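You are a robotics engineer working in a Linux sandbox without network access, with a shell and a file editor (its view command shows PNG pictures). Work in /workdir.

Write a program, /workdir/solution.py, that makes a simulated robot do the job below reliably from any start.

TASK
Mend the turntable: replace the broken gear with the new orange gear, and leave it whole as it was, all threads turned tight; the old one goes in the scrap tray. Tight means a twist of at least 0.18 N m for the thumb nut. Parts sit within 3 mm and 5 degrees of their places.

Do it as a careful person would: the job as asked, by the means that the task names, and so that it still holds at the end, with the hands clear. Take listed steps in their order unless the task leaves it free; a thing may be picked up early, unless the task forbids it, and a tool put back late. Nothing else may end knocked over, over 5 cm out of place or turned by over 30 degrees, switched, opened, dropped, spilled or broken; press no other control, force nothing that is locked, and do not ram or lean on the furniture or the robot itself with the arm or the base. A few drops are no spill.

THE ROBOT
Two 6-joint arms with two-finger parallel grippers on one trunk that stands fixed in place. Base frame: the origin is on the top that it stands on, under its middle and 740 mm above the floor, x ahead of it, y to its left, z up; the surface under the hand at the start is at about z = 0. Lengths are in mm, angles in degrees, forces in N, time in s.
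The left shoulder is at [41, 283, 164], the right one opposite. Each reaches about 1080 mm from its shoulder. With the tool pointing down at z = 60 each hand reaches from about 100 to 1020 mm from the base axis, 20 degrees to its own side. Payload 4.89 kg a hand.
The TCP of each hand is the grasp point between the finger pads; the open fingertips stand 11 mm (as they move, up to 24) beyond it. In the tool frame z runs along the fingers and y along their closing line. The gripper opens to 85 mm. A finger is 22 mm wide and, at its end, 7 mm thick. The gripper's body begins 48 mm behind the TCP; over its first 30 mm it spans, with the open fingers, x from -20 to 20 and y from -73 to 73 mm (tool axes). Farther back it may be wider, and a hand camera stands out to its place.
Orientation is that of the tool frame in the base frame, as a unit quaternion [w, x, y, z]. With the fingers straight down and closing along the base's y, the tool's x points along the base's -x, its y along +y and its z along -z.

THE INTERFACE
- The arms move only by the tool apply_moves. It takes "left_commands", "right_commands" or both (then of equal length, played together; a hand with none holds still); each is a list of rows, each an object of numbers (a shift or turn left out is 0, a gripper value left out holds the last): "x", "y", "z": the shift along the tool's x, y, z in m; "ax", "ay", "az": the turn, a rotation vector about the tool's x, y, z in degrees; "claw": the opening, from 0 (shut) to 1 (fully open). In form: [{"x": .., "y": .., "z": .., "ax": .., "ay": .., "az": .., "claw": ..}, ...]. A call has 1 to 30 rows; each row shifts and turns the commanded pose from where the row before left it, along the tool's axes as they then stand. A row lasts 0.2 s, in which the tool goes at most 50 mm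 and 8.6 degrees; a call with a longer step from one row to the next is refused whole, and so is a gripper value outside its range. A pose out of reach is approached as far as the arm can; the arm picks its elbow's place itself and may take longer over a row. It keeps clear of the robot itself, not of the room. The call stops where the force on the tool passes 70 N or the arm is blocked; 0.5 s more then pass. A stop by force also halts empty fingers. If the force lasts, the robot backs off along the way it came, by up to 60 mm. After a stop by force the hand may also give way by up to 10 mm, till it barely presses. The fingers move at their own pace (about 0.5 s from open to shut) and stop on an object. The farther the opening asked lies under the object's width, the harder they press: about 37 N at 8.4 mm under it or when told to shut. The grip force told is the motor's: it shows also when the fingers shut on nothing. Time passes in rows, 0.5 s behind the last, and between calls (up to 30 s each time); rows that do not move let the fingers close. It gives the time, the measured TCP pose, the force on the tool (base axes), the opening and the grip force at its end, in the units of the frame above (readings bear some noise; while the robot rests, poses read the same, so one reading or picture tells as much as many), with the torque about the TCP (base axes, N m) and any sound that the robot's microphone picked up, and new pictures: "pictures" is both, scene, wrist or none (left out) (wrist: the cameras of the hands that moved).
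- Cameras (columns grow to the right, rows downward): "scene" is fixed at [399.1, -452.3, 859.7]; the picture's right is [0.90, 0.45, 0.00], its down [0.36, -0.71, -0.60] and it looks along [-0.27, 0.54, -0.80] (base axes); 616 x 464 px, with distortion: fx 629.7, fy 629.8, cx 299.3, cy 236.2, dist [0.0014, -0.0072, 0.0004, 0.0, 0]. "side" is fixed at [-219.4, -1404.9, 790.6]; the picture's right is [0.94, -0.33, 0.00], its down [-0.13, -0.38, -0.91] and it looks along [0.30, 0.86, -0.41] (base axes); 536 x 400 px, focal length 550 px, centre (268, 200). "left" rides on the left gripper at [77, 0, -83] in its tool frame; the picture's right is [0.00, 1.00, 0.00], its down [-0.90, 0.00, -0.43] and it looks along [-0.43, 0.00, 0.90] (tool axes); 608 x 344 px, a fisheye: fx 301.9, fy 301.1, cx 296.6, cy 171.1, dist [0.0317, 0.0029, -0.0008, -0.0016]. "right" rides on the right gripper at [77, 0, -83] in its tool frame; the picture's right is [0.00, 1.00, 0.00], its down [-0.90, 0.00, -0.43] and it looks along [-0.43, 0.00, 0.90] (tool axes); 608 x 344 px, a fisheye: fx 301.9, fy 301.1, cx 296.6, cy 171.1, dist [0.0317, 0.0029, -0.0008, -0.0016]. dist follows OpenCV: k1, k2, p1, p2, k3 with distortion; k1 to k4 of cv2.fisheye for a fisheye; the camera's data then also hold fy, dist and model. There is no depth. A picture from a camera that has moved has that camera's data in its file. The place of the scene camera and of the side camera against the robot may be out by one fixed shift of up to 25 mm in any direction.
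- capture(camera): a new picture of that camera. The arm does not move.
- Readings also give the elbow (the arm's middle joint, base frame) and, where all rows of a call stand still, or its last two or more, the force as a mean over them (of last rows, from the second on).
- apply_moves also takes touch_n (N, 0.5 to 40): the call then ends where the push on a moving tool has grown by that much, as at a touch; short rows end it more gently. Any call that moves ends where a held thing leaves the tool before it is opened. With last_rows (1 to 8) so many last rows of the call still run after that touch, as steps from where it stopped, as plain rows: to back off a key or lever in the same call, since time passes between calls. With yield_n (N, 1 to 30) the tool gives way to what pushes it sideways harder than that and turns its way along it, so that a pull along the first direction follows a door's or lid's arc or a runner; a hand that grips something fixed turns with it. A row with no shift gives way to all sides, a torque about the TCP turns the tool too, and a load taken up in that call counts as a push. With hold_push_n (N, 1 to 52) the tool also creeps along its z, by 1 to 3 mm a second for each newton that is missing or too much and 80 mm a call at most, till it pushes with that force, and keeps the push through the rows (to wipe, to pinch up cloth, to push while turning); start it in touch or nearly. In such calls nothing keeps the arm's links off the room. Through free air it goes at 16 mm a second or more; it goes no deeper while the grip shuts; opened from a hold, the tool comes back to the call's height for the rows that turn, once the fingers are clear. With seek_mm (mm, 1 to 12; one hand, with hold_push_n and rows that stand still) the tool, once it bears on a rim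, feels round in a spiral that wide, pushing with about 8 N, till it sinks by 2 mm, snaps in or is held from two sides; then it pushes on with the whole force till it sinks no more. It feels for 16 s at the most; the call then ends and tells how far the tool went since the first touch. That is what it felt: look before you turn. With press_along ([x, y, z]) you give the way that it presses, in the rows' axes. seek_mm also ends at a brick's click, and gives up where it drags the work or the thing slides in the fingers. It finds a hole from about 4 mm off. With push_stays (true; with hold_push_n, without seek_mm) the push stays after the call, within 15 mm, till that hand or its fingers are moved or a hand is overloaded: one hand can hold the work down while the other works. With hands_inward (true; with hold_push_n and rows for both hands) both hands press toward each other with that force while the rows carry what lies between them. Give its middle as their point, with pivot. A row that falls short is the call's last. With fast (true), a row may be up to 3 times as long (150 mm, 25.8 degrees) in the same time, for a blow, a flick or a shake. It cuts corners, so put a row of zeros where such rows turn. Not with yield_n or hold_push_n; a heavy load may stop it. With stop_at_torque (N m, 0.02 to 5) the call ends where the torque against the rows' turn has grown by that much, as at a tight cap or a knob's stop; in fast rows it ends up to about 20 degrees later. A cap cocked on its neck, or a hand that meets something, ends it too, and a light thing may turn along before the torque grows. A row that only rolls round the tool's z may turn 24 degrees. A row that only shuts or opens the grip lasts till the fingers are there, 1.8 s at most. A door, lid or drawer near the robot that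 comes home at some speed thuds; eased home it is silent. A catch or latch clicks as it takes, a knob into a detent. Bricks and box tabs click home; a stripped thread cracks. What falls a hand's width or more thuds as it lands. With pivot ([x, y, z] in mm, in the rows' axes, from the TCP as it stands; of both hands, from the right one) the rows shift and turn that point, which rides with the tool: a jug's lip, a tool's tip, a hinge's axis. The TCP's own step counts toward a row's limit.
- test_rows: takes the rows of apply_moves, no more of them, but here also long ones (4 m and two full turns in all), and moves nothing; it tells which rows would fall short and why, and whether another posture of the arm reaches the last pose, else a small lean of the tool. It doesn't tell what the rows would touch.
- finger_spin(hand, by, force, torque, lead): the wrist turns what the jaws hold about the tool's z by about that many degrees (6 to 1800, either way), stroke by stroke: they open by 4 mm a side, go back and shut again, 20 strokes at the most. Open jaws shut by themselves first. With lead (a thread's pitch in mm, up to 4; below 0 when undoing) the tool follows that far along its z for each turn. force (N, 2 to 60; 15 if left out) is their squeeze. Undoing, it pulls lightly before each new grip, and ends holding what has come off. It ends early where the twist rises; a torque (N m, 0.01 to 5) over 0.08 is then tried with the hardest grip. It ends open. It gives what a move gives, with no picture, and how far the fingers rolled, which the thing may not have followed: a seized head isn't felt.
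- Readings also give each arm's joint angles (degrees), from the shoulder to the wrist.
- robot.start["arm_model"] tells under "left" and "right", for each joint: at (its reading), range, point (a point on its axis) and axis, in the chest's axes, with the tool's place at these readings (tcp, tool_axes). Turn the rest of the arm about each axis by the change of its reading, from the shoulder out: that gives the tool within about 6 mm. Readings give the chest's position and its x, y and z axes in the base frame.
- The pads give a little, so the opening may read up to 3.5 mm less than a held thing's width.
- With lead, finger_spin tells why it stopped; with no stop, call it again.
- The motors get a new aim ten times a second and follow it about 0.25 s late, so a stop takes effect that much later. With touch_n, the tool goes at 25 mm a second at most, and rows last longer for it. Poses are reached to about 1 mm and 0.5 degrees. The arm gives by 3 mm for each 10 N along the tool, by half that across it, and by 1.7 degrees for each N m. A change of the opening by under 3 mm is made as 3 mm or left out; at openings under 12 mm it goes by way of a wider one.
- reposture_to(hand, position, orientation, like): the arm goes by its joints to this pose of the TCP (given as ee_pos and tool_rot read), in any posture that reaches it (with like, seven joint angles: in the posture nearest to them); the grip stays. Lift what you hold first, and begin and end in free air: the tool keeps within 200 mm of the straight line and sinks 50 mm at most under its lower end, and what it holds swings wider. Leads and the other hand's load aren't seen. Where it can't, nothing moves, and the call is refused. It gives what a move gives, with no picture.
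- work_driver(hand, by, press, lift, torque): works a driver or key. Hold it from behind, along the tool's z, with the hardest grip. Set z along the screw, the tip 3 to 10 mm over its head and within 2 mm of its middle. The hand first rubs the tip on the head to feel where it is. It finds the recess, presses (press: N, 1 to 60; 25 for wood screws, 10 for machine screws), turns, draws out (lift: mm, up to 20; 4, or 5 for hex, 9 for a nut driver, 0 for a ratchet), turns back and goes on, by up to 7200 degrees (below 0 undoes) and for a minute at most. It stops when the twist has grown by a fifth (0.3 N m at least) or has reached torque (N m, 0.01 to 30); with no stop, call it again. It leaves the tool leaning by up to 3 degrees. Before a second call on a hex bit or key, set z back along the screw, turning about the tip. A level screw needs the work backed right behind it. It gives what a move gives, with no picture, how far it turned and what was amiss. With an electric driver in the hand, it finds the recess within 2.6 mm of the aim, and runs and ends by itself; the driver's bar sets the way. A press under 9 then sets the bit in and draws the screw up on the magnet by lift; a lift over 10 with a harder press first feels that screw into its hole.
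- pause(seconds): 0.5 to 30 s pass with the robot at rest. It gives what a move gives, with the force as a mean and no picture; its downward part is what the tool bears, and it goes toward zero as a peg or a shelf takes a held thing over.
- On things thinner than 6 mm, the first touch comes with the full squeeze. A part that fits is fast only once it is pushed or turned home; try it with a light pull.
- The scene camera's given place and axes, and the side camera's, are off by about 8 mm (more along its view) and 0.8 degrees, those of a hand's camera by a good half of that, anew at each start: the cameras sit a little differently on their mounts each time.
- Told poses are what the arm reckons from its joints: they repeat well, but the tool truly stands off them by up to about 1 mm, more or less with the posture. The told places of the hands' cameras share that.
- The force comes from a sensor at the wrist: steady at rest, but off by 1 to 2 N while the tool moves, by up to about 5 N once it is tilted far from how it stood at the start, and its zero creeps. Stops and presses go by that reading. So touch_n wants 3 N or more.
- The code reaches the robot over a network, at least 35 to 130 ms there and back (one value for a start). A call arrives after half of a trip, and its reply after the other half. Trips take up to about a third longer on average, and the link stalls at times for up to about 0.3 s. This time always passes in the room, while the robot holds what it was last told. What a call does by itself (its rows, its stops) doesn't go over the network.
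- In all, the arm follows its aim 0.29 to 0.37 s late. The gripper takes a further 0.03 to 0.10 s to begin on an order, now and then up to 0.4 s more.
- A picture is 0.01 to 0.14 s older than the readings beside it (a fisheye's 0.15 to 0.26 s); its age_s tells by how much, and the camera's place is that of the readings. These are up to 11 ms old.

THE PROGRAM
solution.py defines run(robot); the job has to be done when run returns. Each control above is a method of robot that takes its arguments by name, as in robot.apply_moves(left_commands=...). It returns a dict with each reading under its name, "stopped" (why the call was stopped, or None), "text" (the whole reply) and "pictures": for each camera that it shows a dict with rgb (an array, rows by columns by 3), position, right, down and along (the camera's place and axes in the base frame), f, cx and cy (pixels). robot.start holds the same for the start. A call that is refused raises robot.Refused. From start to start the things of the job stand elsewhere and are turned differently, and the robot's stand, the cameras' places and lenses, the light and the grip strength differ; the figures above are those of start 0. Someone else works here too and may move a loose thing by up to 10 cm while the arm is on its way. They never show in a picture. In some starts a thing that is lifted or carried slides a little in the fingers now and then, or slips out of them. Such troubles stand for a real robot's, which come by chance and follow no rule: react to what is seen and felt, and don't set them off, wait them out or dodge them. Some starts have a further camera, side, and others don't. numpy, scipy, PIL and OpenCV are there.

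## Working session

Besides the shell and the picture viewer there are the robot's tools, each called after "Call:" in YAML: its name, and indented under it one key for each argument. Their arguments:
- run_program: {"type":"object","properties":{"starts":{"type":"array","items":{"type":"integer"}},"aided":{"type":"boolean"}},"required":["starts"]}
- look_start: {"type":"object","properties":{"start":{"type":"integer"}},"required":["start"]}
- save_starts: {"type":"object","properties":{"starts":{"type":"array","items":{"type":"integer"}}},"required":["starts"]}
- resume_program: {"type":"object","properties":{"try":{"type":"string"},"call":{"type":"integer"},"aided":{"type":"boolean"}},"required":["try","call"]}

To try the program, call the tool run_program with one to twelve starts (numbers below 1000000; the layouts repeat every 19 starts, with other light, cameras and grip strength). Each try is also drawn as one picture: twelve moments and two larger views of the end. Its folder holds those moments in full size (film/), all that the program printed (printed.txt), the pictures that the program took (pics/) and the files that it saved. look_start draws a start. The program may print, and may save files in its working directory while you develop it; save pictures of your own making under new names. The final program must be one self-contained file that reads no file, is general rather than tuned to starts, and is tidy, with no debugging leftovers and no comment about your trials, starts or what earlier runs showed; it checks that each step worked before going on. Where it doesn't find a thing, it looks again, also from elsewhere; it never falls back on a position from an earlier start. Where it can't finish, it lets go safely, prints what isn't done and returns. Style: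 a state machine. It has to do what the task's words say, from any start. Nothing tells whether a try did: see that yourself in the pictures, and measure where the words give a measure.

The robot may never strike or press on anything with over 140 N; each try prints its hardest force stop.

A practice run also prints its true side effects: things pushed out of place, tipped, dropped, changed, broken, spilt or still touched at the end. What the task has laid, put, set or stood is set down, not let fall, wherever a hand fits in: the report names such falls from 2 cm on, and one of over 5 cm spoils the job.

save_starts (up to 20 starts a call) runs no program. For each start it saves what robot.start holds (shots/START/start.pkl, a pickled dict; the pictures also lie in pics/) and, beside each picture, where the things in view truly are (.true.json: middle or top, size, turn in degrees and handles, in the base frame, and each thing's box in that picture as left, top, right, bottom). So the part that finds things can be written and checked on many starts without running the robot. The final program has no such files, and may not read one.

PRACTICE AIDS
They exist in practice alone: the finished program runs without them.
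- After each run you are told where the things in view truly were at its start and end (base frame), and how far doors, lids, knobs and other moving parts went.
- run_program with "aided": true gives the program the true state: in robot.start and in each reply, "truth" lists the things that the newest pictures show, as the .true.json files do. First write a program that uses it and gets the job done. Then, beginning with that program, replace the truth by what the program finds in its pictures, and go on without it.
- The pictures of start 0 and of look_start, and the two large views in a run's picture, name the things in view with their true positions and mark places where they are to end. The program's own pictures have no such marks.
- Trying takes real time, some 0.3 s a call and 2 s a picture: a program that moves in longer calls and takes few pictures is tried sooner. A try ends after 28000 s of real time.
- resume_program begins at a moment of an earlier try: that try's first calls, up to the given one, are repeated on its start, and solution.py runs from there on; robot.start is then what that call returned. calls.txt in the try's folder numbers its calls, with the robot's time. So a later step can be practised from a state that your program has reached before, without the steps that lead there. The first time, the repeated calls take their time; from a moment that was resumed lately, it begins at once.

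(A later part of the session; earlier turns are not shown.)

```bash
cd /workdir/dev && cat p2_arm.py && cat hooks.py build.py
```

```text
# ---------------------------------------------------------------- the arms

FINGERS_DOWN = np.diag([-1.0, 1.0, -1.0])
NO_LEAN = np.zeros(3)
WRIST_OFFSET, WRIST_TWIST = 133.0, 163.0
CAMERA_BACK = 77.0
OPEN = 85.0


class Stuck(Exception):
    """A step did not work; it may be tried again."""


class Slipped(Exception):
    """The held part has left the fingers."""


class Arm:
    """One arm. Its aim is the pose that the robot was last told: a place, a yaw and a lean."""

    def __init__(self, robot, side):
        self.robot, self.side = robot, side
        self.outward = 1 if side == 'left' else -1
        self.base = np.array([60.0, 420.0 * self.outward, 0.0])
        self.mount = np.zeros(6)
        self.part = None
        self.read(robot.start)
        self.adopt()

    def read(self, reply):
        def value(name):
            return reply[f'{self.side}_{name}']

        w, x, y, z = value('tool_rot')
        self.tool = Pose(np.array(value('ee_pos'), float), Rotation.from_quat([x, y, z, w]).as_matrix())
        self.force = np.array(reply.get(f'{self.side}_mean force', value('ft_force')), float)
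        self.twist = value('moment')[2]
        self.opening = value('grip_width')
        joints = value('joint angles')
        rough = self.outward * (joints[6] - joints[0])
        self.true_yaw = rough + wrap(bearing(self.tool.R[:, 1]) - 90 - rough)

    def adopt(self):
        """Take the measured pose as the aim."""
        self.place, self.yaw = self.tool.p.copy(), self.true_yaw
        self.lean = Rotation.from_matrix(self.tool.R @ self.axes(self.yaw).T).as_rotvec(degrees=True)

    @staticmethod
    def axes(yaw, lean=NO_LEAN):
        return turn(lean) @ turn(UP * yaw) @ FINGERS_DOWN

    def plane(self, point):
        """The bearing of the arm's plane with the hand over this point; the wrist twists about it."""
        reach = max(apart(point, self.base), WRIST_OFFSET)
        return bearing(point - self.base) + self.outward * math.degrees(math.asin(WRIST_OFFSET / reach))

    def allowed(self, point, yaw, period=360.0, near=None):
        """Of the yaws that differ from this one by whole periods, the nearest that the wrist allows."""
        plane = self.plane(point)
        options = sorted(yaw + period * np.arange(-30, 31), key=lambda y: abs(y - (self.yaw if near is None else near)))
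        return next((y for y in options if abs(y - plane) <= WRIST_TWIST + 5), plane + wrap(yaw - plane))

    def within_reach(self, point):
        """The nearest point that is neither too close to the arm's base nor too far from it."""
        reach = apart(point, self.base)
        farthest = 100 + math.sqrt(790 ** 2 - (point[2] + 78) ** 2)
        return at_height(self.base + (point - self.base) * np.clip(reach, 280, farthest) / reach, point[2])

    def balls(self, point, yaw, opening):
        """The hand and the wrist as spheres: rows of x, y, z and radius."""
        tip, half = fingertip(opening), opening / 2
        hand = [(0, 0, -90, 42), (0, 0, -135, 45), (45, 0, -105, 20), (CAMERA_BACK, 0, -92, 28)]
        for s in (-1, 1):
            hand += [(-7, s * (half + 4), tip - 5, 5), (7, s * (half + 4), tip - 5, 5),
                     (0, s * (half + 8), tip - 24, 13), (0, s * (half + 18), tip - 48, 19), (0, s * 50, -65, 23)]
        hand = np.array(hand, float)
        hand[:, :3] = Pose(point, self.axes(yaw)).at(hand[:, :3])
        back, out = -heading(self.plane(point)), heading(self.plane(point) + 90 * self.outward)
        wrist = [(*(point + UP * 242 + back * b + out * o), 60)
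                 for b, o in ((0, 0), (100, 0), (100, 75), (100, 140), (170, 130))]
        return np.vstack([hand, wrist])

    def rows(self, path):
        rows, place, axes = [], self.place, self.axes(self.yaw, self.lean)
        for next_place, yaw, lean in path:
            shift = (next_place - place) @ axes / 1000
            rotvec = Rotation.from_matrix(axes.T @ self.axes(yaw, lean)).as_rotvec(degrees=True)
            rows.append(dict(zip(('x', 'y', 'z', 'ax', 'ay', 'az'), map(float, (*shift, *rotvec)))))
            place, axes = next_place, self.axes(yaw, lean)
        return rows

    def line(self, point, yaw, lean, step, swing=8.0):
        angle = abs(yaw - self.yaw) + np.linalg.norm(lean - self.lean)
        count = max(1, math.ceil(np.linalg.norm(point - self.place) / step), math.ceil(angle / swing))
        return [(self.place + (point - self.place) * t, self.yaw + (yaw - self.yaw) * t,
                 self.lean + (lean - self.lean) * t) for t in np.arange(1, count + 1) / count]

    def send(self, rows, **options):
        reply = self.robot.apply_moves(**{f'{self.side}_commands': rows}, **options)
        self.read(reply)
        return reply['stopped']

    def follow(self, path, opening=None, settle=0, **options):
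        """Go along a path of (place, yaw, lean). Returns True if it was stopped on the way."""
        path = path + path[-1:] * settle
        for first in range(0, len(path), 30):
            piece = path[first:first + 30]
            rows = self.rows(piece)
            if opening is not None:
                rows[0]['claw'] = opening / OPEN
            stopped = self.send(rows, **options)
            self.update_aim(piece, stopped, 'hold_push_n' in options)
            self.check_hold()
            if stopped:
                return True
        return False

    def update_aim(self, path, stopped, pushed):
        start = self.place
        self.place, self.yaw, self.lean = path[-1]
        way = self.place - start
        if stopped:
            self.yaw = self.true_yaw
            if np.linalg.norm(way) > 0.01:
                self.place = start + way * np.clip((self.tool.p - start) @ way / (way @ way), 0, 1)
        if pushed:
            self.place = at_height(self.place, self.tool.p[2] - 0.3 * self.force[2])
        if np.linalg.norm(self.tool.p - self.place) > 6 or abs(self.true_yaw - self.yaw) > 3:
            self.adopt()
        elif np.linalg.norm(self.force) < 2.5 and not stopped:
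            self.place = self.place + 0.3 * (self.tool.p - self.place)
            self.yaw += 0.3 * (self.true_yaw - self.yaw)

    def check_hold(self):
        if self.part is not None and self.opening < self.part.width - 9:
            part, self.part = self.part, None
            raise Slipped(part)

    def move(self, point, yaw=None, lean=NO_LEAN, step=45.0, **options):
        """Go in a straight line. Returns True if a touch that was asked for ended it early."""
        point, yaw = np.array(point, float), self.yaw if yaw is None else yaw
        stopped = self.follow(self.line(point, yaw, lean, step), **options)
        if 'touch_n' not in options and (stopped or np.linalg.norm(self.tool.p - point) > 6):
            raise Stuck(f'the {self.side} hand did not get to {np.round(point)}')
        return stopped

    def rise(self, z, **options):
        return self.move(at_height(self.place, z), lean=self.lean, **options)

    def roll(self, yaw, climb=0.0, swing=23.9, **options):
        """Turn about the tool's own axis. Returns True if it was stopped on the way."""
        return self.follow(self.line(self.place + UP * climb, yaw, self.lean, 45.0, swing), **options)

    def hover(self, point, yaw, lean=NO_LEAN):
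        """Go to a pose exactly. Very small steps are not followed, so each correction starts from above."""
        self.move(point, yaw, lean, settle=2)
        for _ in range(3):
            if apart(self.tool.p, point) < 0.35 and abs(self.true_yaw - yaw) < 0.25:
                break
            self.follow([(point + UP * 2, yaw, lean), (point, yaw, lean)], settle=2)

    def grip(self, opening, settle=0):
        self.follow([(self.place, self.yaw, self.lean)], opening, settle)

    def reaches(self, *poses):
        rows = self.rows(poses)
        return not any('short' in key for key in self.robot.test_rows(**{f'{self.side}_commands': rows}))

    def view(self):
        picture = self.robot.capture(camera=self.side)['pictures'][self.side]
        return View(picture, self.tool, self.opening, self.mount)


# ---------------------------------------------------------------- the table

class Table:
    """A plan of the table: where bare mat was seen, and where the leaflet stands."""

    def __init__(self):
        self.grid = Grid((360, 0), (420, 700), 4.0)
        self.points = self.grid.points
        self.mat, self.paper = (np.zeros(self.points.shape[:2], bool) for _ in range(2))

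    def note(self, view, housing):
        """Enter a picture. A steep view of a place replaces what was known of it."""
        eye = view.camera.p
        slant = np.linalg.norm(self.points[..., :2] - eye[:2], axis=-1) / eye[2]
        seen = view.shows(self.points) & (slant < 1.8)
        for z in (0, 50, 85, 120):
            crossing = housing.local(eye + (self.points - eye) * (1 - z / eye[2]))
            seen &= (np.abs(crossing[..., 0]) > 118) | (np.abs(crossing[..., 1]) > (60 if z < 60 else 78))
        rgb = view.colours(self.points)
        mat = ndimage.binary_closing(is_colour(rgb, 'mat'), np.ones((3, 3)))
        paper = ndimage.binary_opening(is_colour(rgb, 'paper') & seen, np.ones((4, 4)))
        self.mat = np.where(seen & (slant < 0.8), mat, self.mat | (seen & mat))
        self.paper = (self.paper | paper) & ~self.mat

    def disc(self, centre, radius):
        return np.linalg.norm(self.points[..., :2] - centre[:2], axis=-1) <= radius + 2

    def box(self, pose, half):
        return np.all(np.abs(pose.local(self.points)[..., :2]) <= np.add(half, 2), axis=-1)

    def footprint(self, part, pose):
        return self.box(pose, BRIDGE_HALF) if part.name == 'bridge' else self.disc(pose.p, part.radius)

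    def leaflet_heights(self):
        """The leaflet leans back: from its front edge it rises 2 mm for each mm."""
        heights, row = np.zeros(self.mat.shape), np.zeros(self.mat.shape[1])
        for i in np.nonzero(self.points[:, 0, 0] > 250)[0]:
            behind = ~self.mat[i] & (self.paper[i] | (row > 0))
            heights[i] = row = np.where(behind, np.clip(row + 2 * self.grid.cell, 15, 270), 0)
        return ndimage.maximum_filter1d(heights, 15, axis=1)

    def heights(self, housing, tray, parts):
        """How high things stand at each point of the plan."""
        shapes = [(self.disc(np.zeros(2), 75), 130), (self.disc(np.array([60, 420]), 78), 240)]
        if housing is not None:
            shapes += [(self.box(housing, PLATE_HALF), PLATE_Z), (self.box(housing, (70, 28)), TEETH_Z),
                       (self.box(housing, (97, 7)), STUD_Z), (self.disc(housing.at((SHAFT_U, 0, 0)), 10), SHAFT_Z)]
        if tray is not None:
            shapes.append((self.box(tray, (55, 45)), 22))
        shapes += [(self.footprint(part, part.pose), part.pose.p[2] + part.height) for part in parts]
        return np.max([self.leaflet_heights(), *(mask * height for mask, height in shapes)], axis=0)

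    def columns(self, heights, balls):
        """For the things near some spheres: their level distances from each sphere, and their heights."""
        low, high = balls[:, :2].min(0) - 120, balls[:, :2].max(0) + 120
        near = (heights > 0) & np.all((self.points[..., :2] > low) & (self.points[..., :2] < high), axis=-1)
        return np.linalg.norm(balls[:, None, :2] - self.points[near][:, :2], axis=-1), heights[near]

    def clearance(self, heights, balls):
        level, tops = self.columns(heights, balls)
        return np.min(np.hypot(level, np.maximum(balls[:, 2:3] - tops, 0)) - balls[:, 3:], initial=100.0)

    def lift_needed(self, heights, balls, margin):
        """How far the spheres must rise to clear everything by this margin."""
        level, tops = self.columns(heights, balls)
        room = (balls[:, 3:] + margin) ** 2 - level ** 2
        return np.max(np.where(room > 0, tops + np.sqrt(np.abs(room)) - balls[:, 2:3], 0), initial=0.0)


# ======== dev hooks
import pickle as _pk, builtins as _bi, traceback as _tb, functools as _ft, time as _tm, base64 as _b64, zlib as _zl
def log(*a):
    with open('log.txt','a') as f: _bi.print(*a,file=f)
def print(*a):
    log('PRINT',*a); _bi.print(*a)
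def _f(x):
    if isinstance(x,Pose): return 'P(%.1f,%.1f,%.1f y%.1f t%.1f)'%(*x.p,x.yaw,x.tilt)
    if isinstance(x,Part): return x.name
    if isinstance(x,Arm): return x.side
    if isinstance(x,View): return 'V%s'%getattr(x,'n','')
    if isinstance(x,(float,np.floating)): return '%.2f'%x
    if isinstance(x,np.ndarray): return '('+','.join('%.2f'%v for v in x)+')' if x.ndim==1 and len(x)<8 else 'arr'
    if isinstance(x,(list,tuple)): return '['+' '.join(_f(v) for v in x[:8])+']'
    if callable(x): return 'fn'
    return str(x)[:40]
class Spy:
    def __init__(s,robot): s.r=robot; s.start=robot.start; s.Refused=robot.Refused; s.n=CALL0; s.truth=None; s.t=0
    def __getattr__(s,name):
        fn=getattr(s.r,name)
        def call(**k):
            r=fn(**k); s.n+=1
            if name=='capture':
                s.truth=r.get('truth'); return r
            if name=='test_rows': log('  test',r['text'][:200]); return r
            h='left' if 'left_commands' in k or k.get('hand')=='left' else 'right'; s.t=r['time']
            o={a:b for a,b in k.items() if 'commands' not in a}
            ex={a:b for a,b in r.items() if not a.startswith(('left','right','chest','stopped')) and a not in ('text','time','truth','pictures')}
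            w,x,y,z=r[h+'_tool_rot']; R=Rotation.from_quat([x,y,z,w]).as_matrix(); q=r[h+'_joint angles']
            f=r.get(h+'_mean force',r[h+'_ft_force'])
            log('  #%d %.1f %s n%d'%(s.n,r['time'],h[0],len(k.get(h+'_commands',[]))),*r[h+'_ee_pos'],'y%.1f'%(bearing(R[:,1])-90),'f %.1f %.1f %.1f'%tuple(f),'mz',r[h+'_moment'][2],'w',r[h+'_grip_width'],'g%.0f'%r[h+'_grasp_force'],o or '',ex or '',('STOP '+r['stopped'].split('): ')[-1][:(22 if 'changed by as much' in r['stopped'] else 300)]) if r['stopped'] else '')
            return r
        return call
def _trace(owner,name,args=True):
    fn=owner[name] if isinstance(owner,dict) else getattr(owner,name)
    def g(*a,**k):
        r=fn(*a,**k); log(' ',name,*([_f(x) for x in a if not isinstance(x,Job)] if args else []),'=>',_f(r)); return r
    if isinstance(owner,dict): owner[name]=g
    else: setattr(owner,name,g)
for _n in ('fit_outline','fit_dots','tooth_phase','calibrate','spot_tray','spot_part'): _trace(globals(),_n)
for _n in ('grip_yaw','free_place','seen_height','measure_hex','tool_pose'): _trace(Job,_n)
_view=Arm.view
def _v(self):
    v=_view(self); v.n=self.robot.n
    with open('views.pkl','ab') as f: _pk.dump((v.n,self.side,v.told.p,v.tool.p,v.tool.R,v.opening,self.mount,self.part and (self.part.name,self.part.held.p,self.part.held.R),self.robot.truth),f)
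    if self.robot.truth and self.part is not None:
        for t in self.robot.truth:
            if 'centre' in t and np.linalg.norm(np.array(t['centre'])-v.tool.p)<45 and t['name']!='turntable housing': log('  truth',t['name'],t['centre'],t['yaw'],t['tilt'])
    return v
Arm.view=_v
def _plain(x):
    if isinstance(x,Pose): return ('Pose',x.p,x.R)
    return x
def _back(x): return Pose(x[1],x[2]) if isinstance(x,tuple) and len(x)==3 and isinstance(x[0],str) and x[0]=='Pose' else x
def _enter(self,state):
    sp=self.right.robot; log('STATE',state,'call',sp.n,'t',sp.t,'housing',_f(self.housing),'cpu %.0f'%_tm.process_time())
    if sp.truth: log('  truth',[(t['name'],t['centre'],t['yaw'],t['tilt']) for t in sp.truth if 'centre' in t and t['name'] not in ('leaflet','filament spool','stepper motor')])
    d=dict(state=state,job={k:_plain(v) for k,v in vars(self).items() if not isinstance(v,(Arm,Part,Table,list,dict,set))},
           parts=[{k:_plain(v) for k,v in vars(p).items() if k not in ('outline','seat','tip','width')} for p in self.parts],table=(self.table.mat,self.table.paper),
           arms=[(a.mount,a.place,a.yaw,a.lean,a.part and self.parts.index(a.part)+1) for a in (self.right,self.left)])
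    with open('state_%03d.pkl'%sp.n,'wb') as f: _pk.dump(d,f)
Job.enter=_enter
def run(robot):
    sp=Spy(robot); job=Job(sp)
    try:
        if RESUME:
            d=_pk.loads(_zl.decompress(_b64.b64decode(RESUME)))
            for k,v in d['job'].items(): setattr(job,k,_back(v))
            for p,s in zip(job.parts,d['parts']):
                for k,v in s.items(): setattr(p,k,_back(v))
            job.table.mat,job.table.paper=d['table']
            for a,s in zip((job.right,job.left),d['arms']): a.mount,a.place,a.yaw,a.lean=s[:4]; a.part=job.parts[s[4]-1] if s[4] else None
            EXTRA(job) if 'EXTRA' in globals() else job.run(d['state'])
        else: EXTRA(job) if 'EXTRA' in globals() else job.run()
    except Exception:
        log(_tb.format_exc()); _bi.print(_tb.format_exc()[-600:])
#!/usr/bin/env python3
"""build.py [final] | [-r state.pkl] [-x extra.py]"""
import sys,base64,zlib,re,ast
D='/workdir/dev/'
src=''.join(open(D+f).read() for f in ('p1_vision.py','p2_arm.py','p3_job.py'))
a=sys.argv[1:]
if a!=['final']:
    res,call='',0
    if '-r' in a:
        f=a[a.index('-r')+1]; res=base64.b64encode(zlib.compress(open(f,'rb').read())).decode(); call=int(re.findall(r'state_(\d+)',f)[0])
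    src+='\nRESUME=%r\nCALL0=%d\n'%(res,call)+open(D+'hooks.py').read()
    if '-x' in a: src+=open(a[a.index('-x')+1]).read()
ast.parse(src); open('/workdir/solution.py','w').write(src); print('built',len(src.splitlines()))
```

```bash
cd /workdir/dev && cat p3_job.py
```

```text
# ---------------------------------------------------------------- the job

SURVEY_Z, LOOK_Z = 380.0, 160.0
SURVEY_STATIONS = (((230, -20), 0), ((230, 230), 0), ((330, -260), 0), ((400, 100), 0), ((250, 200), 150),
                   ((300, -150), 150), ((330, 230), 60))
SEATED_WITHIN = 1.5
TIGHT, TIGHTEN_TO = 0.22, 0.3
TRIES = 4


class Job:
    """The state machine. Each state does one step, checks it and names the next state."""

    def __init__(self, robot):
        self.right, self.left = Arm(robot, 'right'), Arm(robot, 'left')
        self.table = Table()
        self.housing = self.tray = None
        self.platter, self.bridge = make_platter(), make_bridge()
        self.near_nut, self.far_nut = make_nut('near nut', -STUD_U), make_nut('far nut', STUD_U)
        self.old_gear, self.new_gear = make_gear('broken gear', 'grey'), make_gear('new gear', 'orange')
        self.parts = [self.platter, self.near_nut, self.far_nut, self.bridge, self.old_gear, self.new_gear]
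        self.platter_yaw = self.hex_yaw = 0.0

    def states(self):
        """Each state's name, with what it does and the state that follows it."""
        steps = [
            ('find the turntable', self.find_turntable),
            ('map the table', self.map_table),
            ('take off the platter', self.take_off_platter),
            ('take off the near nut', lambda: self.take_off(self.near_nut)),
            ('take off the far nut', lambda: self.take_off(self.far_nut)),
            ('take off the bridge', lambda: self.take_off(self.bridge)),
            ('scrap the broken gear', self.scrap_old_gear),
            ('fit the new gear', self.fit_new_gear),
            ('fit the bridge', self.fit_bridge),
            ('start the far nut', lambda: self.start_nut(self.far_nut)),
            ('tighten the far nut', lambda: self.tighten_nut(self.far_nut)),
            ('start the near nut', lambda: self.start_nut(self.near_nut)),
            ('tighten the near nut', lambda: self.tighten_nut(self.near_nut)),
            ('fit the platter', self.fit_platter),
        ]
        following = [name for name, _ in steps[1:]] + ['done']
        return {name: (step, after) for (name, step), after in zip(steps, following)}

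    def run(self, state='find the turntable'):
        states, failures = self.states(), 0
        while state != 'done' and failures < TRIES:
            step, after = states[state]
            try:
                self.enter(state)
                step()
                state, failures = after, 0
            except (Stuck, Slipped) as trouble:
                failures += 1
                print(f'{state}: {type(trouble).__name__} {trouble if isinstance(trouble, Stuck) else trouble.args[0].name}')
                break
        if state != 'done':
            print('not done from:', state)
        else:
            self.right.rise(300, opening=OPEN)

    def enter(self, state):
        pass

    # ---- getting about

    def heights(self, *ignored):
        lying = [p for p in self.parts if p.pose is not None and p not in (self.right.part, self.left.part, *ignored)]
        return self.table.heights(self.housing, self.tray, lying)

    def travel(self, arm, point, yaw, lean=NO_LEAN, **options):
        """Go up as far as the way needs, across, and down to the point."""
        point, balls = np.array(point, float), []
        for place, turned, _ in arm.line(at_height(point, arm.place[2]), yaw, arm.lean, 20.0, 15.0):
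            balls.append(arm.balls(place, turned, max(arm.opening, options.get('opening', 0))))
            if arm.part is not None:
                balls.append(self.load_balls(arm.part, Pose(place, arm.axes(turned))))
        heights = self.heights()
        z = max(point[2], arm.place[2] + max(self.table.lift_needed(heights, b, 10.0) for b in balls))
        z = min(z, max(SURVEY_Z, point[2]))
        if z > arm.place[2] + 1:
            arm.rise(z)
        if z > point[2] + 1:
            arm.move(at_height(point, z), yaw, lean, opening=options.get('opening'))
        arm.move(point, yaw, lean, **options)

    @staticmethod
    def load_balls(part, tool):
        """Small spheres along the underside of a held part."""
        rim = np.vstack([part.outline[::4, :3] * [1, 1, 0], circle(min(part.radius, part.width), 0, count=12)[:, :3]])
        return np.column_stack([tool.carry(part.held).at(rim + UP * 4), np.full(len(rim), 4.0)])

    def look(self, arm, point, yaw):
        point = arm.within_reach(np.array(point, float))
        self.travel(arm, point, arm.allowed(point, yaw, near=yaw), opening=OPEN, settle=3)
        return arm.view()

    def look_at(self, arm, target, yaw, z=LOOK_Z):
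        """Look at a place from nearly straight above."""
        return self.look(arm, at_height(target + heading(yaw) * 40, z), yaw)

    def survey(self, station):
        view = self.look(self.right, at_height(station[0], SURVEY_Z), station[1])
        if self.housing is not None:
            self.table.note(view, self.housing)
        return view

    def swing_left_arm(self, plane):
        """Swing the left arm about its base, high over the table."""
        arm = self.left
        arm.rise(420)
        start, reach = bearing(arm.place - arm.base), apart(arm.place, arm.base)
        twist = arm.yaw - arm.plane(arm.place)
        path = []
        for t in np.arange(1, 31) / 30:
            place = arm.base + heading(start + (plane - start) * t) * (reach + (400 - reach) * t) + UP * 420
            path.append((place, arm.plane(place) + twist * (1 - t), NO_LEAN))
        if np.abs(np.diff([arm.yaw] + [yaw for _, yaw, _ in path])).max() > 8.5:
            arm.move(arm.place, arm.plane(arm.place))
            return self.swing_left_arm(plane)
        if arm.follow(path):
            raise Stuck('the left arm was stopped')

    # ---- finding things

    def seat(self, part, yaw=0.0):
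        return self.housing.carry(Pose.level(part.seat, yaw))

    def is_seated(self, part):
        return part.pose is not None and np.linalg.norm(part.pose.p - self.seat(part).p) < 3

    def measure_housing(self):
        """Fit the top plate's outline in two pictures from opposite sides. Returns the pictures."""
        arm, housing = self.right, self.housing
        across = arm.allowed(housing.p, housing.yaw - 90, 180, near=0)
        views = [self.look_at(arm, housing.p, yaw, 172.0)
                 for yaw in sorted((across, across + 180), key=lambda yaw: abs(yaw - arm.yaw))]
        for span, turns, cell in ((4, np.arange(-2, 2.5), 1.0), (20, np.arange(-12, 12.5), 1.5)):
            start = sweep(views[0], PLATE_OUTLINE, housing, span, turns, cell)
            pose, share = fit_outline(views, PLATE_OUTLINE, start, LEVEL, UP)
            if share > 0.5:
                for part in filter(self.is_seated, self.parts):
                    part.pose = pose.carry(housing.relative(part.pose))
                self.housing = pose
                return views
        raise Stuck('the housing is not where it was')

    def measure_hex(self, views):
        """The pose of the hexagon on top of the teal gear's shaft."""
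        start = self.housing.carry(Pose.level((SHAFT_U, 0, SHAFT_Z)))
        start = sweep(views[0], HEX_OUTLINE, start, 1.5, np.arange(-30, 30, 5), 0.5)
        pose, share = fit_outline(views, HEX_OUTLINE, start, LEVEL, UP, (1.2, 0.8))
        if share < 0.4:
            raise Stuck('the top of the shaft does not show')
        return pose

    def search(self, spot, last, name):
        """Look over the whole table for a thing; of several, take the one nearest to its last place."""
        stations = sorted(SURVEY_STATIONS, key=lambda s: 0 if last is None else apart(s[0], last.p))
        for station in stations:
            view = self.survey(station)
            found = spot(view, view.tool.p[:2], 520)
            if found:
                return min(found, key=lambda pose: 0 if last is None else apart(pose.p, last.p))
        raise Stuck(f'the {name} was not found')

    def spotter(self, part):
        """A function that lists the places in a picture where this part may lie."""
        others = [p.pose for p in self.parts if p is not part and p.pose is not None and p.colour == part.colour]

        def spot(view, middle, span):
            return [pose for pose in spot_part(view, part, middle, span)
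                    if all(apart(pose.p, other.p) > 20 for other in others)
                    and np.any(np.abs(self.housing.local(pose.p)[:2]) > PLATE_HALF)]
        return spot

    def locate(self, arm, part):
        """Find a part on the table exactly, from close above. Returns the yaw to grip it with."""
        spot = self.spotter(part)
        for _ in range(6):
            if part.pose is None:
                part.pose = self.search(spot, None, part.name)
            last = part.pose
            yaw = self.grip_yaw(arm, part)[0]
            view = self.look_at(arm, last.p, yaw - 90 if part is self.bridge else yaw)
            found = spot(view, last.p[:2], 200)
            if not found:
                part.pose = self.search(spot, last, part.name)
                continue
            pose, share = refine_part(view, part, min(found, key=lambda pose: apart(pose.p, last.p)))
            if part is self.platter:
                pose = Pose.level(pose.p, last.yaw + wrap(pose.yaw - last.yaw, 30))
            elif part is self.new_gear:
                pose = Pose.level(pose.p, tooth_phase(view, pose.p + UP * 9, GEAR_TEETH, (19, 22), 'orange')[0])
            part.pose = pose
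            if apart(pose.p, last.p) < 15 and share > 0.45:
                return self.grip_yaw(arm, part)[0]
        raise Stuck(f'the {part.name} does not lie as it should')

    def locate_tray(self):
        for _ in range(4):
            if self.tray is None:
                self.tray = self.search(spot_tray, None, 'scrap tray')
            last = self.tray
            view = self.look_at(self.right, last.p, bearing(last.p - self.right.base) + 180 *
                                (apart(last.p, self.right.base) < 260), 220.0)
            found = spot_tray(view, last.p[:2], 220)
            if found:
                start = sweep(view, TRAY_OUTLINE, found[0], 6, np.arange(-4, 4.5, 2), 1.5)
                self.tray = fit_outline([view], TRAY_OUTLINE, start, LEVEL, UP)[0]
                return
            self.tray = self.search(spot_tray, last, 'scrap tray')
        raise Stuck('the scrap tray was not found')

    # ---- gripping, carrying and setting down

    @staticmethod
    def grip_point(part, pose):
        return pose.p + UP * (part.tip + fingertip(part.width))

    def grip_yaw(self, arm, part):
        """The yaw that leaves the hand most room at a part, and that room."""
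        point, heights = self.grip_point(part, part.pose), self.heights(part)
        liked = arm.allowed(point, self.housing.yaw, 180, near=arm.plane(point))
        if part is self.bridge:
            yaws = [arm.allowed(point, part.pose.yaw + liked - self.housing.yaw, near=liked)]
        else:
            yaws = [y for y in liked + np.arange(-180, 181, 15) if abs(y - arm.plane(point)) < WRIST_TWIST]
        rooms = [self.table.clearance(heights, arm.balls(point, yaw, part.width + 20)) for yaw in yaws]
        return max(zip(yaws, rooms), key=lambda option: min(option[1], 20) - 0.02 * abs(option[0] - liked))

    def close_on(self, arm, part, yaw):
        """Come down over a part and shut the fingers on it."""
        point = self.grip_point(part, part.pose)
        above = point + UP * (part.height - part.tip + 12)
        self.travel(arm, above, yaw, opening=part.width + 20)
        arm.hover(above, yaw)
        if arm.move(point, touch_n=6):
            raise Stuck(f'the fingers met something beside the {part.name}')
        arm.grip(0, settle=2)
        if abs(arm.opening - part.width + 1) > 3.5:
            raise Stuck(f'the fingers missed the {part.name}')
        self.hold(arm, part)

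    @staticmethod
    def hold(arm, part):
        held = arm.tool.relative(part.pose)
        part.held, arm.part = Pose(held.p * [1, 0, 1], held.R), part

    def gauge(self, arm):
        """See how the held part sits in the fingers."""
        part, view, tool = arm.part, arm.view(), arm.tool
        pose = tool.carry(part.held)
        if part is self.platter:
            pose, count = fit_dots(view, pose, LEVEL, UP)
            share = count / 12
        else:
            pose, share = fit_outline([view], part.outline, pose, LEVEL, UP if part is self.bridge else ())
        if share < 0.4:
            raise Stuck(f'the {part.name} has shifted in the fingers')
        part.held = tool.relative(pose)

    def tool_pose(self, arm, pose):
        """The place, yaw and lean of the tool that put the held part at this pose."""
        held = arm.part.held
        axes = pose.R @ held.R.T
        place, yaw = pose.p - axes @ held.p, bearing(axes[:, 1]) - 90
        lean = Rotation.from_matrix(axes @ arm.axes(yaw).T).as_rotvec(degrees=True)
        return place, arm.allowed(place, yaw), lean if np.linalg.norm(lean) > 1.0 else NO_LEAN

    def let_go(self, arm):
        """Open the fingers and draw them up, clear of the part."""
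        part, arm.part = arm.part, None
        part.pose = arm.tool.carry(part.held)
        arm.grip(part.width + 14)
        arm.rise(arm.place[2] + part.height + 10)

    def set_down(self, arm, pose):
        part = arm.part
        place, yaw, lean = self.tool_pose(arm, pose)
        self.travel(arm, place + UP * 25, yaw, lean)
        arm.move(place - UP * 8, lean=lean, touch_n=3.5)
        foot = arm.tool.carry(part.held).p[2]
        if foot > pose.p[2] + 10:
            raise Stuck(f'the {part.name} met something on its way down')
        self.let_go(arm)
        part.pose = Pose.level(at_height(part.pose.p, pose.p[2]), part.pose.yaw)

    def free_place(self, part):
        """A pose on bare mat near the turntable, with room for the part and for the hand."""
        table, arm, heights = self.table, self.right, self.heights()
        room = ndimage.distance_transform_edt(table.mat & (heights == 0)) * table.grid.cell
        for thing, radius in ((self.new_gear.pose, 50), (self.tray, 85)):
            if thing is not None:
                room = np.minimum(room, np.linalg.norm(table.points - thing.p * [1, 1, 0], axis=-1) - radius)
        points = table.points[::3, ::3].reshape(-1, 3)
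        points = np.array([p for p in points if 310 < apart(p, arm.base) < 740])
        points = points[np.argsort(np.linalg.norm(points - self.housing.p, axis=1))]
        spine, girth = (np.linspace(-90, 90, 9), 22) if part is self.bridge else ([0], part.radius)
        for margin in (38, 25, 12):
            options = []
            for swing in ((0, -30, 30, -60, -90) if part is self.bridge else (0,)):
                along = np.outer(spine, heading(self.housing.yaw + swing))
                fits = table.grid.read(room, points[:, None] + along).min(1) > girth + margin
                options += [(rank + 3 * abs(swing), swing, points[rank]) for rank in np.nonzero(fits)[0][:150]]
            for _, swing, point in sorted(options, key=lambda option: option[0]):
                yaw = arm.allowed(point, self.housing.yaw + swing, 180, near=arm.plane(point))
                pose = Pose.level(point, part.pose.yaw + swing)
                if table.clearance(heights, arm.balls(self.grip_point(part, pose), yaw, part.width + 20)) > 15:
                    return pose
        raise Stuck(f'there is no room for the {part.name}')

    def parking_place(self, part):
        """A free place that a fresh picture shows to be free."""
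        place = self.free_place(part)
        for _ in range(4):
            self.table.note(self.look_at(self.right, place.p, 0.0, 240.0), self.housing)
            place, last = self.free_place(part), place
            if apart(place.p, last.p) < 40:
                break
        return place

    def along_bridge(self):
        return self.right.allowed(self.housing.p, self.housing.yaw, 180, near=self.right.plane(self.housing.p))

    def lift_out(self, part):
        """Take a part out of its seat, straight up."""
        arm = self.right
        if part in (self.near_nut, self.far_nut):
            self.unscrew(part)
        else:
            self.close_on(arm, part, self.along_bridge())
        free = {self.platter: SHAFT_Z, self.bridge: SHAFT_Z, self.old_gear: PIN_Z}.get(part, STUD_Z) + 6
        top = arm.place[2] + free - arm.tool.carry(part.held).p[2]
        for _ in range(5):
            if not arm.rise(top, step=5.0, touch_n=10):
                return
            arm.move(at_height(arm.tool.p, arm.place[2] - 2))
        raise Stuck(f'the {part.name} does not come off')

    def fetch(self, arm, part):
        self.close_on(arm, part, self.locate(arm, part))
        arm.rise(arm.place[2] + 30, step=15.0)

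    # ---- putting in

    def insert(self, seat, entry, wiggle):
        """Lower the held part onto its seat; what it goes over begins at the entry height."""
        arm, part = self.right, self.right.part

        def short():
            return arm.tool.carry(part.held).p[2] - seat.p[2]

        above = UP * (entry - seat.p[2] + 5)
        place, yaw, lean = self.tool_pose(arm, seat)
        self.travel(arm, place + above, yaw, lean, settle=3)
        self.gauge(arm)
        place, yaw, lean = self.tool_pose(arm, seat)
        arm.hover(place + above, yaw, lean)
        for attempt in range(6):
            arm.rise(place[2] - 4, step=4.0, touch_n=6)
            if short() < SEATED_WITHIN:
                return
            if attempt % 2 == 0:
                arm.follow([(arm.place, arm.yaw, arm.lean)] * 3, hold_push_n=9, seek_mm=3)
                arm.adopt()
            else:
                swings = wiggle * np.sin(np.arange(1, 17) * math.pi / 8)
                arm.follow([(arm.place, arm.yaw + swing, arm.lean) for swing in swings], hold_push_n=6)
            if short() < SEATED_WITHIN:
                return
        raise Stuck(f'the {part.name} does not go home')

    def seen_height(self, views, part):
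        """How far above its seat a part is seen, or None if it doesn't show there."""
        seat = self.seat(part)
        fits = [fit_outline(views, part.outline, Pose(seat.p + UP * z, seat.R), UP) for z in (0, 3, 6, 12)]
        pose, share = max(fits, key=lambda fit: fit[1])
        return pose.p[2] - seat.p[2] if share > 0.4 else None

    # ---- the nuts

    def stroke_ends(self):
        plane = self.right.plane(self.right.place)
        return plane - WRIST_TWIST, plane + WRIST_TWIST

    def regrip(self, nut, yaw):
        """Let go of a nut on its stud, turn back and take it again."""
        arm = self.right
        arm.part, axis = None, self.seat(nut).p
        arm.move(at_height(axis, arm.tool.p[2]), opening=nut.width + 9)
        arm.roll(yaw)
        arm.grip(0, settle=1)

    def unscrew(self, nut):
        arm = self.right
        self.close_on(arm, nut, arm.plane(nut.pose.p) - WRIST_TWIST)
        first, last = self.stroke_ends()
        climb = THREAD_PITCH * (last - first) / 360
        for stroke in range(14):
            arm.part = None
            arm.roll(last, climb)
            z = arm.tool.p[2]
            if stroke >= 4 and not arm.rise(z + 5, step=2.0, touch_n=4):
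                arm.part = nut
                return
            self.regrip(nut, first)
        raise Stuck(f'the {nut.name} does not come off')

    def start_nut(self, nut):
        arm = self.right
        self.measure_housing()
        self.fetch(arm, nut)
        seat = self.seat(nut)
        yaw = arm.plane(seat.p) + WRIST_TWIST
        start = Pose.level(seat.p + UP * 6.5, arm.tool.carry(nut.held).yaw + yaw - arm.true_yaw)
        arm.roll(arm.plane(arm.place) + 120)
        self.insert(start, STUD_Z, 5.0)
        arm.roll(self.stroke_ends()[0], -THREAD_PITCH, stop_at_torque=0.12, settle=2)
        self.let_go(arm)

    def tighten_nut(self, nut):
        arm = self.right
        views = self.measure_housing()
        height = self.seen_height(views, nut)
        if height is None:
            raise Stuck(f'the {nut.name} is not on its stud')
        nut.pose = Pose(self.seat(nut).p + UP * height, self.housing.R)
        self.close_on(arm, nut, arm.plane(nut.pose.p) + WRIST_TWIST)
        last, first = self.stroke_ends()
        arm.part = None
        for _ in range(12):
            slack = arm.twist
            swing = 23.9 if arm.tool.p[2] - self.grip_point(nut, self.seat(nut))[2] > 2.0 else 11.0
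            if arm.roll(last, -THREAD_PITCH * (first - last) / 360, swing, stop_at_torque=0.08, settle=0):
                arm.grip(0, settle=3)
                for _ in range(12):
                    if arm.twist - slack > TIGHTEN_TO or arm.yaw - 4 < last:
                        break
                    arm.roll(arm.yaw - 4, swing=2.0, settle=2)
                if arm.twist - slack > TIGHT:
                    break
            self.regrip(nut, first)
        arm.part = nut
        self.let_go(arm)
        nut.pose = self.seat(nut)
        height = self.seen_height(self.measure_housing(), nut)
        if height is None or height > SEATED_WITHIN:
            raise Stuck(f'the {nut.name} is not down')

    # ---- the states

    def find_turntable(self):
        """Find the platter, calibrate the right hand's camera on its dots and see how the turntable stands."""
        arm, z = self.right, self.platter.seat[2]
        arm.rise(400, opening=OPEN)
        self.swing_left_arm(130)
        first = None
        for station in SURVEY_STATIONS:
            first = self.survey(station)
            rough = spot_platter(first, z)
            if rough is not None:
                break
        else:
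            raise Stuck('the turntable was not found')
        views = [first] + [self.look(arm, at_height(rough.p + [x, y, 0], height), yaw) for x, y, height, yaw in (
            (0, 0, 190, -80), (20, -70, 175, 0), (20, 70, 175, 0), (50, 0, 175, 90), (-50, -20, 260, 90),
            (0, 0, 175, 180))]
        result = calibrate(views, z)
        if result is None:
            raise Stuck('the camera could not be calibrated on the platter')
        arm.mount, platter = result
        ring = Grid(platter.p[:2], 150, 2.0).at(86.0)
        blue = [ring[is_colour(view.colours(ring), 'blue') & view.shows(ring)] for view in views[1:]]
        blue = np.concatenate(blue) - platter.p
        blue = blue[np.abs(np.hypot(blue[:, 0], blue[:, 1]) - 100) < 18]
        if len(blue) < 100:
            raise Stuck('the bridge does not show')
        yaw = bearing(-np.median(blue, axis=0))
        self.housing = Pose.level(at_height(platter.p - heading(yaw) * SHAFT_U, 0), yaw)
        for part in self.parts[:5]:
            part.pose = self.seat(part)
        self.platter.pose = platter

    def map_table(self):
        for station in SURVEY_STATIONS[:4]:
            view = self.survey(station)
            middle = view.tool.p[:2]
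            self.tray = self.tray or next(iter(spot_tray(view, middle, 520)), None)
            gears = self.spotter(self.new_gear)(view, middle, 520)
            self.new_gear.pose = self.new_gear.pose or next(iter(gears), None)

    def take_off_platter(self):
        arm, platter = self.right, self.platter
        place = self.parking_place(platter)
        pose = spot_platter(self.look(arm, at_height(platter.pose.p, 180), self.along_bridge()), platter.seat[2])
        if pose is None:
            raise Stuck('the platter is not on the turntable')
        platter.pose = Pose.level(pose.p, platter.pose.yaw + wrap(pose.yaw - platter.pose.yaw, 30))
        self.platter_yaw = platter.pose.yaw
        self.lift_out(platter)
        self.set_down(arm, place)
        self.hex_yaw = self.measure_hex(self.measure_housing()).yaw

    def take_off(self, part):
        place = self.parking_place(part)
        self.measure_housing()
        part.pose = self.seat(part)
        self.lift_out(part)
        if part is not self.bridge:
            place = Pose.level(place.p, self.right.tool.carry(part.held).yaw + self.along_bridge() - self.right.yaw)
        self.set_down(self.right, place)

    def scrap_old_gear(self):
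        gear = self.old_gear
        self.locate_tray()
        self.measure_housing()
        gear.pose = self.seat(gear)
        self.lift_out(gear)
        outward = heading(bearing(self.tray.p - self.right.base))
        self.set_down(self.right, Pose.level(self.tray.p + outward * 5 + UP * 4, gear.pose.yaw))
        self.locate_tray()

    def fit_new_gear(self):
        arm, gear = self.right, self.new_gear
        self.measure_housing()
        housing = self.housing
        view = self.look_at(arm, housing.at((PIN_U, 0, 0)) + heading(housing.yaw - 90) * 25, housing.yaw - 90, 150.0)
        offsets = []
        for u, teeth, radii, colour, facing in ((PINION_U, PINION_TEETH, (13, 15.5), 'brass', 0),
                                                (SHAFT_U, TEAL_TEETH, (23.7, 26), 'teal', 180)):
            tooth, clarity = tooth_phase(view, housing.at((u, 0, TEETH_Z)), teeth, radii, colour)
            if clarity > 0.2:
                gap = wrap(tooth + 180 / teeth - housing.yaw - facing, 360 / teeth)
                offsets.append(np.exp(-1j * math.radians(gap * teeth)))
        mesh = math.degrees(np.angle(sum(offsets))) / GEAR_TEETH
        self.fetch(arm, gear)
        in_line = arm.tool.carry(gear.held).yaw + self.along_bridge() - arm.true_yaw
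        seat = self.seat(gear, mesh)
        self.insert(Pose.level(seat.p, in_line + wrap(seat.yaw - in_line, 360 / GEAR_TEETH)), PIN_Z, 13.0)
        self.let_go(arm)
        self.check_seated(gear)

    def check_seated(self, part):
        height = self.seen_height(self.measure_housing(), part)
        if height is None or abs(height) > SEATED_WITHIN + 0.5:
            raise Stuck(f'the {part.name} is not in its seat')
        part.pose = self.seat(part)

    def fit_bridge(self):
        self.fetch(self.right, self.bridge)
        self.insert(self.seat(self.bridge), SHAFT_Z, 1.0)
        self.let_go(self.right)
        self.check_seated(self.bridge)

    def fit_platter(self):
        arm, platter = self.right, self.platter
        hexagon = self.measure_hex(self.measure_housing())
        self.fetch(arm, platter)
        yaw = self.platter_yaw + wrap(hexagon.yaw - self.hex_yaw, 60)
        self.insert(Pose.level(at_height(hexagon.p, platter.seat[2]), yaw), SHAFT_Z, 8.0)
        self.let_go(arm)
        view = self.look(arm, at_height(hexagon.p, 180), arm.yaw)
        pose, count = fit_dots(view, platter.pose, np.eye(3), np.eye(3))
        if count < 12 or np.linalg.norm(pose.p - self.seat(platter).p) > 2.5 or pose.tilt > 3:
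            raise Stuck('the platter is not in its seat')
        platter.pose = pose


def run(robot):
    Job(robot).run()
```

```bash
cd /workdir/dev && python3 build.py && ls ../runs
```

```text
built 1373
002_start13
003_start13
004_start13
005_start0
005_start10
005_start12
005_start4
006_start10
006_start12
006_start13
```

Call:
run_program:
  starts: [0,3,10,13]
  aided: true

```text
start 0: the program ran to its end; ended at 887 s after 441 calls; force stops 0; side effects: none; picture: runs/007_start0/film.png
truly, at the start (base frame, mm): teal gear middle [220.0, 40.0, 85.0], turned -90.0 degrees; orange gear middle [257.0, 164.0, 13.0], turned -169.0 degrees; blue bridge middle [220.0, 0.0, 82.0], turned -90.0 degrees; dotted platter middle [220.0, 40.0, 120.0], turned -90.0 degrees; thumb nut middle [220.0, 90.0, 94.0], turned -90.0 degrees; thumb nut middle [220.0, -90.0, 94.0], turned -90.0 degrees; broken gear middle [220.0, -7.0, 63.0], turned -90.0 degrees; scrap tray top [150.0, -212.0, 4.0], turned -98.0 degrees; leaflet middle [525.0, -102.0, 133.0], turned -77.0 degrees; filament spool middle [570.0, 560.0, 32.0], turned -90.0 degrees; stepper motor middle [600.0, -580.0, 31.0], turned -75.0 degrees; scrap tray middle [150.0, -212.0, 11.0], turned -98.0 degrees; turntable housing middle [220.0, 0.0, 49.0], turned -90.0 degrees
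truly, at the end (base frame, mm): teal gear middle [222.0, 36.0, 85.0], turned -96.0 degrees; orange gear middle [222.0, -11.0, 63.0], turned 171.0 degrees; blue bridge middle [222.0, -4.0, 81.0], turned -90.0 degrees; dotted platter middle [222.0, 36.0, 120.0], turned -97.0 degrees; thumb nut middle [221.0, 86.0, 94.0], turned -66.0 degrees; thumb nut middle [222.0, -94.0, 94.0], turned -19.0 degrees; broken gear middle [155.0, -210.0, 17.0], turned -90.0 degrees; scrap tray top [150.0, -212.0, 4.0], turned -98.0 degrees; turntable housing middle [222.0, -4.0, 49.0], turned -90.0 degrees; scrap tray middle [150.0, -212.0, 11.0], turned -98.0 degrees; leaflet middle [525.0, -102.0, 133.0], turned -77.0 degrees

start 3: the program ran to its end; ended at 905 s after 444 calls; force stops 0; side effects: none; picture: runs/007_start3/film.png
truly, at the start (base frame, mm): teal gear middle [220.0, 190.0, 85.0], turned -90.0 degrees; orange gear middle [259.0, 347.0, 13.0], turned -142.0 degrees; blue bridge middle [220.0, 150.0, 82.0], turned -90.0 degrees; dotted platter middle [220.0, 190.0, 120.0], turned -90.0 degrees; thumb nut middle [220.0, 240.0, 94.0], turned -90.0 degrees; thumb nut middle [220.0, 60.0, 94.0], turned -90.0 degrees; broken gear middle [220.0, 143.0, 63.0], turned -90.0 degrees; scrap tray top [277.0, -88.0, 4.0], turned -110.0 degrees; leaflet middle [483.0, 257.0, 133.0], turned -91.0 degrees; filament spool middle [570.0, 710.0, 32.0], turned -90.0 degrees; turntable housing middle [220.0, 150.0, 49.0], turned -90.0 degrees; scrap tray middle [277.0, -88.0, 11.0], turned -110.0 degrees
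truly, at the end (base frame, mm): teal gear middle [216.0, 187.0, 85.0], turned -89.0 degrees; orange gear middle [217.0, 140.0, 63.0], turned -140.0 degrees; blue bridge middle [217.0, 146.0, 81.0], turned -90.0 degrees; dotted platter middle [217.0, 187.0, 120.0], turned -89.0 degrees; thumb nut middle [216.0, 236.0, 94.0], turned -2.0 degrees; thumb nut middle [219.0, 56.0, 94.0], turned -25.0 degrees; broken gear middle [277.0, -86.0, 17.0], turned -100.0 degrees; scrap tray top [277.0, -88.0, 4.0], turned -110.0 degrees; turntable housing middle [217.0, 146.0, 49.0], turned -89.0 degrees; leaflet middle [483.0, 257.0, 133.0], turned -91.0 degrees; scrap tray middle [277.0, -88.0, 11.0], turned -110.0 degrees

start 10: the program ran to its end; ended at 833 s after 444 calls; force stops 0; side effects: none; picture: runs/007_start10/film.png
truly, at the start (base frame, mm): teal gear middle [320.0, 240.0, 85.0], turned -90.0 degrees; orange gear middle [265.0, 393.0, 13.0], turned -126.0 degrees; blue bridge middle [320.0, 200.0, 82.0], turned -90.0 degrees; dotted platter middle [320.0, 240.0, 120.0], turned -90.0 degrees; thumb nut middle [320.0, 290.0, 94.0], turned -90.0 degrees; thumb nut middle [320.0, 110.0, 94.0], turned -90.0 degrees; broken gear middle [320.0, 193.0, 63.0], turned -90.0 degrees; scrap tray top [478.0, -87.0, 4.0], turned -69.0 degrees; turntable housing middle [320.0, 200.0, 49.0], turned -90.0 degrees; leaflet middle [583.0, 228.0, 133.0], turned -71.0 degrees; filament spool middle [670.0, 760.0, 32.0], turned -90.0 degrees; scrap tray middle [478.0, -87.0, 11.0], turned -69.0 degrees
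truly, at the end (base frame, mm): teal gear middle [320.0, 239.0, 85.0], turned -90.0 degrees; orange gear middle [321.0, 192.0, 63.0], turned -115.0 degrees; blue bridge middle [320.0, 199.0, 81.0], turned -90.0 degrees; dotted platter middle [321.0, 239.0, 120.0], turned -89.0 degrees; thumb nut middle [320.0, 289.0, 94.0], turned 16.0 degrees; thumb nut middle [321.0, 109.0, 94.0], turned 1.0 degrees; broken gear middle [486.0, -85.0, 17.0], turned -90.0 degrees; scrap tray top [478.0, -87.0, 4.0], turned -69.0 degrees; turntable housing middle [320.0, 199.0, 49.0], turned -90.0 degrees; leaflet middle [583.0, 228.0, 133.0], turned -71.0 degrees

start 13: the program ran to its end; ended at 203 s after 101 calls; force stops 0; side effects: none; picture: runs/007_start13/film.png
truly, at the start (base frame, mm): teal gear middle [320.0, 140.0, 85.0], turned -90.0 degrees; orange gear middle [355.0, 317.0, 13.0], turned 129.0 degrees; blue bridge middle [320.0, 100.0, 82.0], turned -90.0 degrees; dotted platter middle [320.0, 140.0, 120.0], turned -90.0 degrees; thumb nut middle [320.0, 190.0, 94.0], turned -90.0 degrees; thumb nut middle [320.0, 10.0, 94.0], turned -90.0 degrees; broken gear middle [320.0, 93.0, 63.0], turned -90.0 degrees; scrap tray top [314.0, -192.0, 4.0], turned -56.0 degrees; leaflet middle [597.0, 10.0, 133.0], turned -92.0 degrees; filament spool middle [670.0, 660.0, 32.0], turned -90.0 degrees; turntable housing middle [320.0, 100.0, 49.0], turned -90.0 degrees; scrap tray middle [314.0, -192.0, 11.0], turned -56.0 degrees
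truly, at the end (base frame, mm): teal gear middle [320.0, 140.0, 85.0], turned -90.0 degrees; orange gear middle [355.0, 317.0, 13.0], turned 129.0 degrees; blue bridge middle [320.0, 100.0, 82.0], turned -90.0 degrees; dotted platter middle [456.0, -329.0, 13.0], turned -94.0 degrees; thumb nut middle [320.0, 190.0, 94.0], turned -90.0 degrees; thumb nut middle [246.0, 65.0, 8.0], turned -106.0 degrees; broken gear middle [320.0, 93.0, 63.0], turned -90.0 degrees; scrap tray top [314.0, -192.0, 4.0], turned -56.0 degrees; turntable housing middle [320.0, 100.0, 49.0], turned -90.0 degrees; scrap tray middle [314.0, -192.0, 11.0], turned -56.0 degrees; leaflet middle [597.0, 10.0, 133.0], turned -92.0 degrees
take off the near nut: Slipped near nut
not done from: take off the near nut
```

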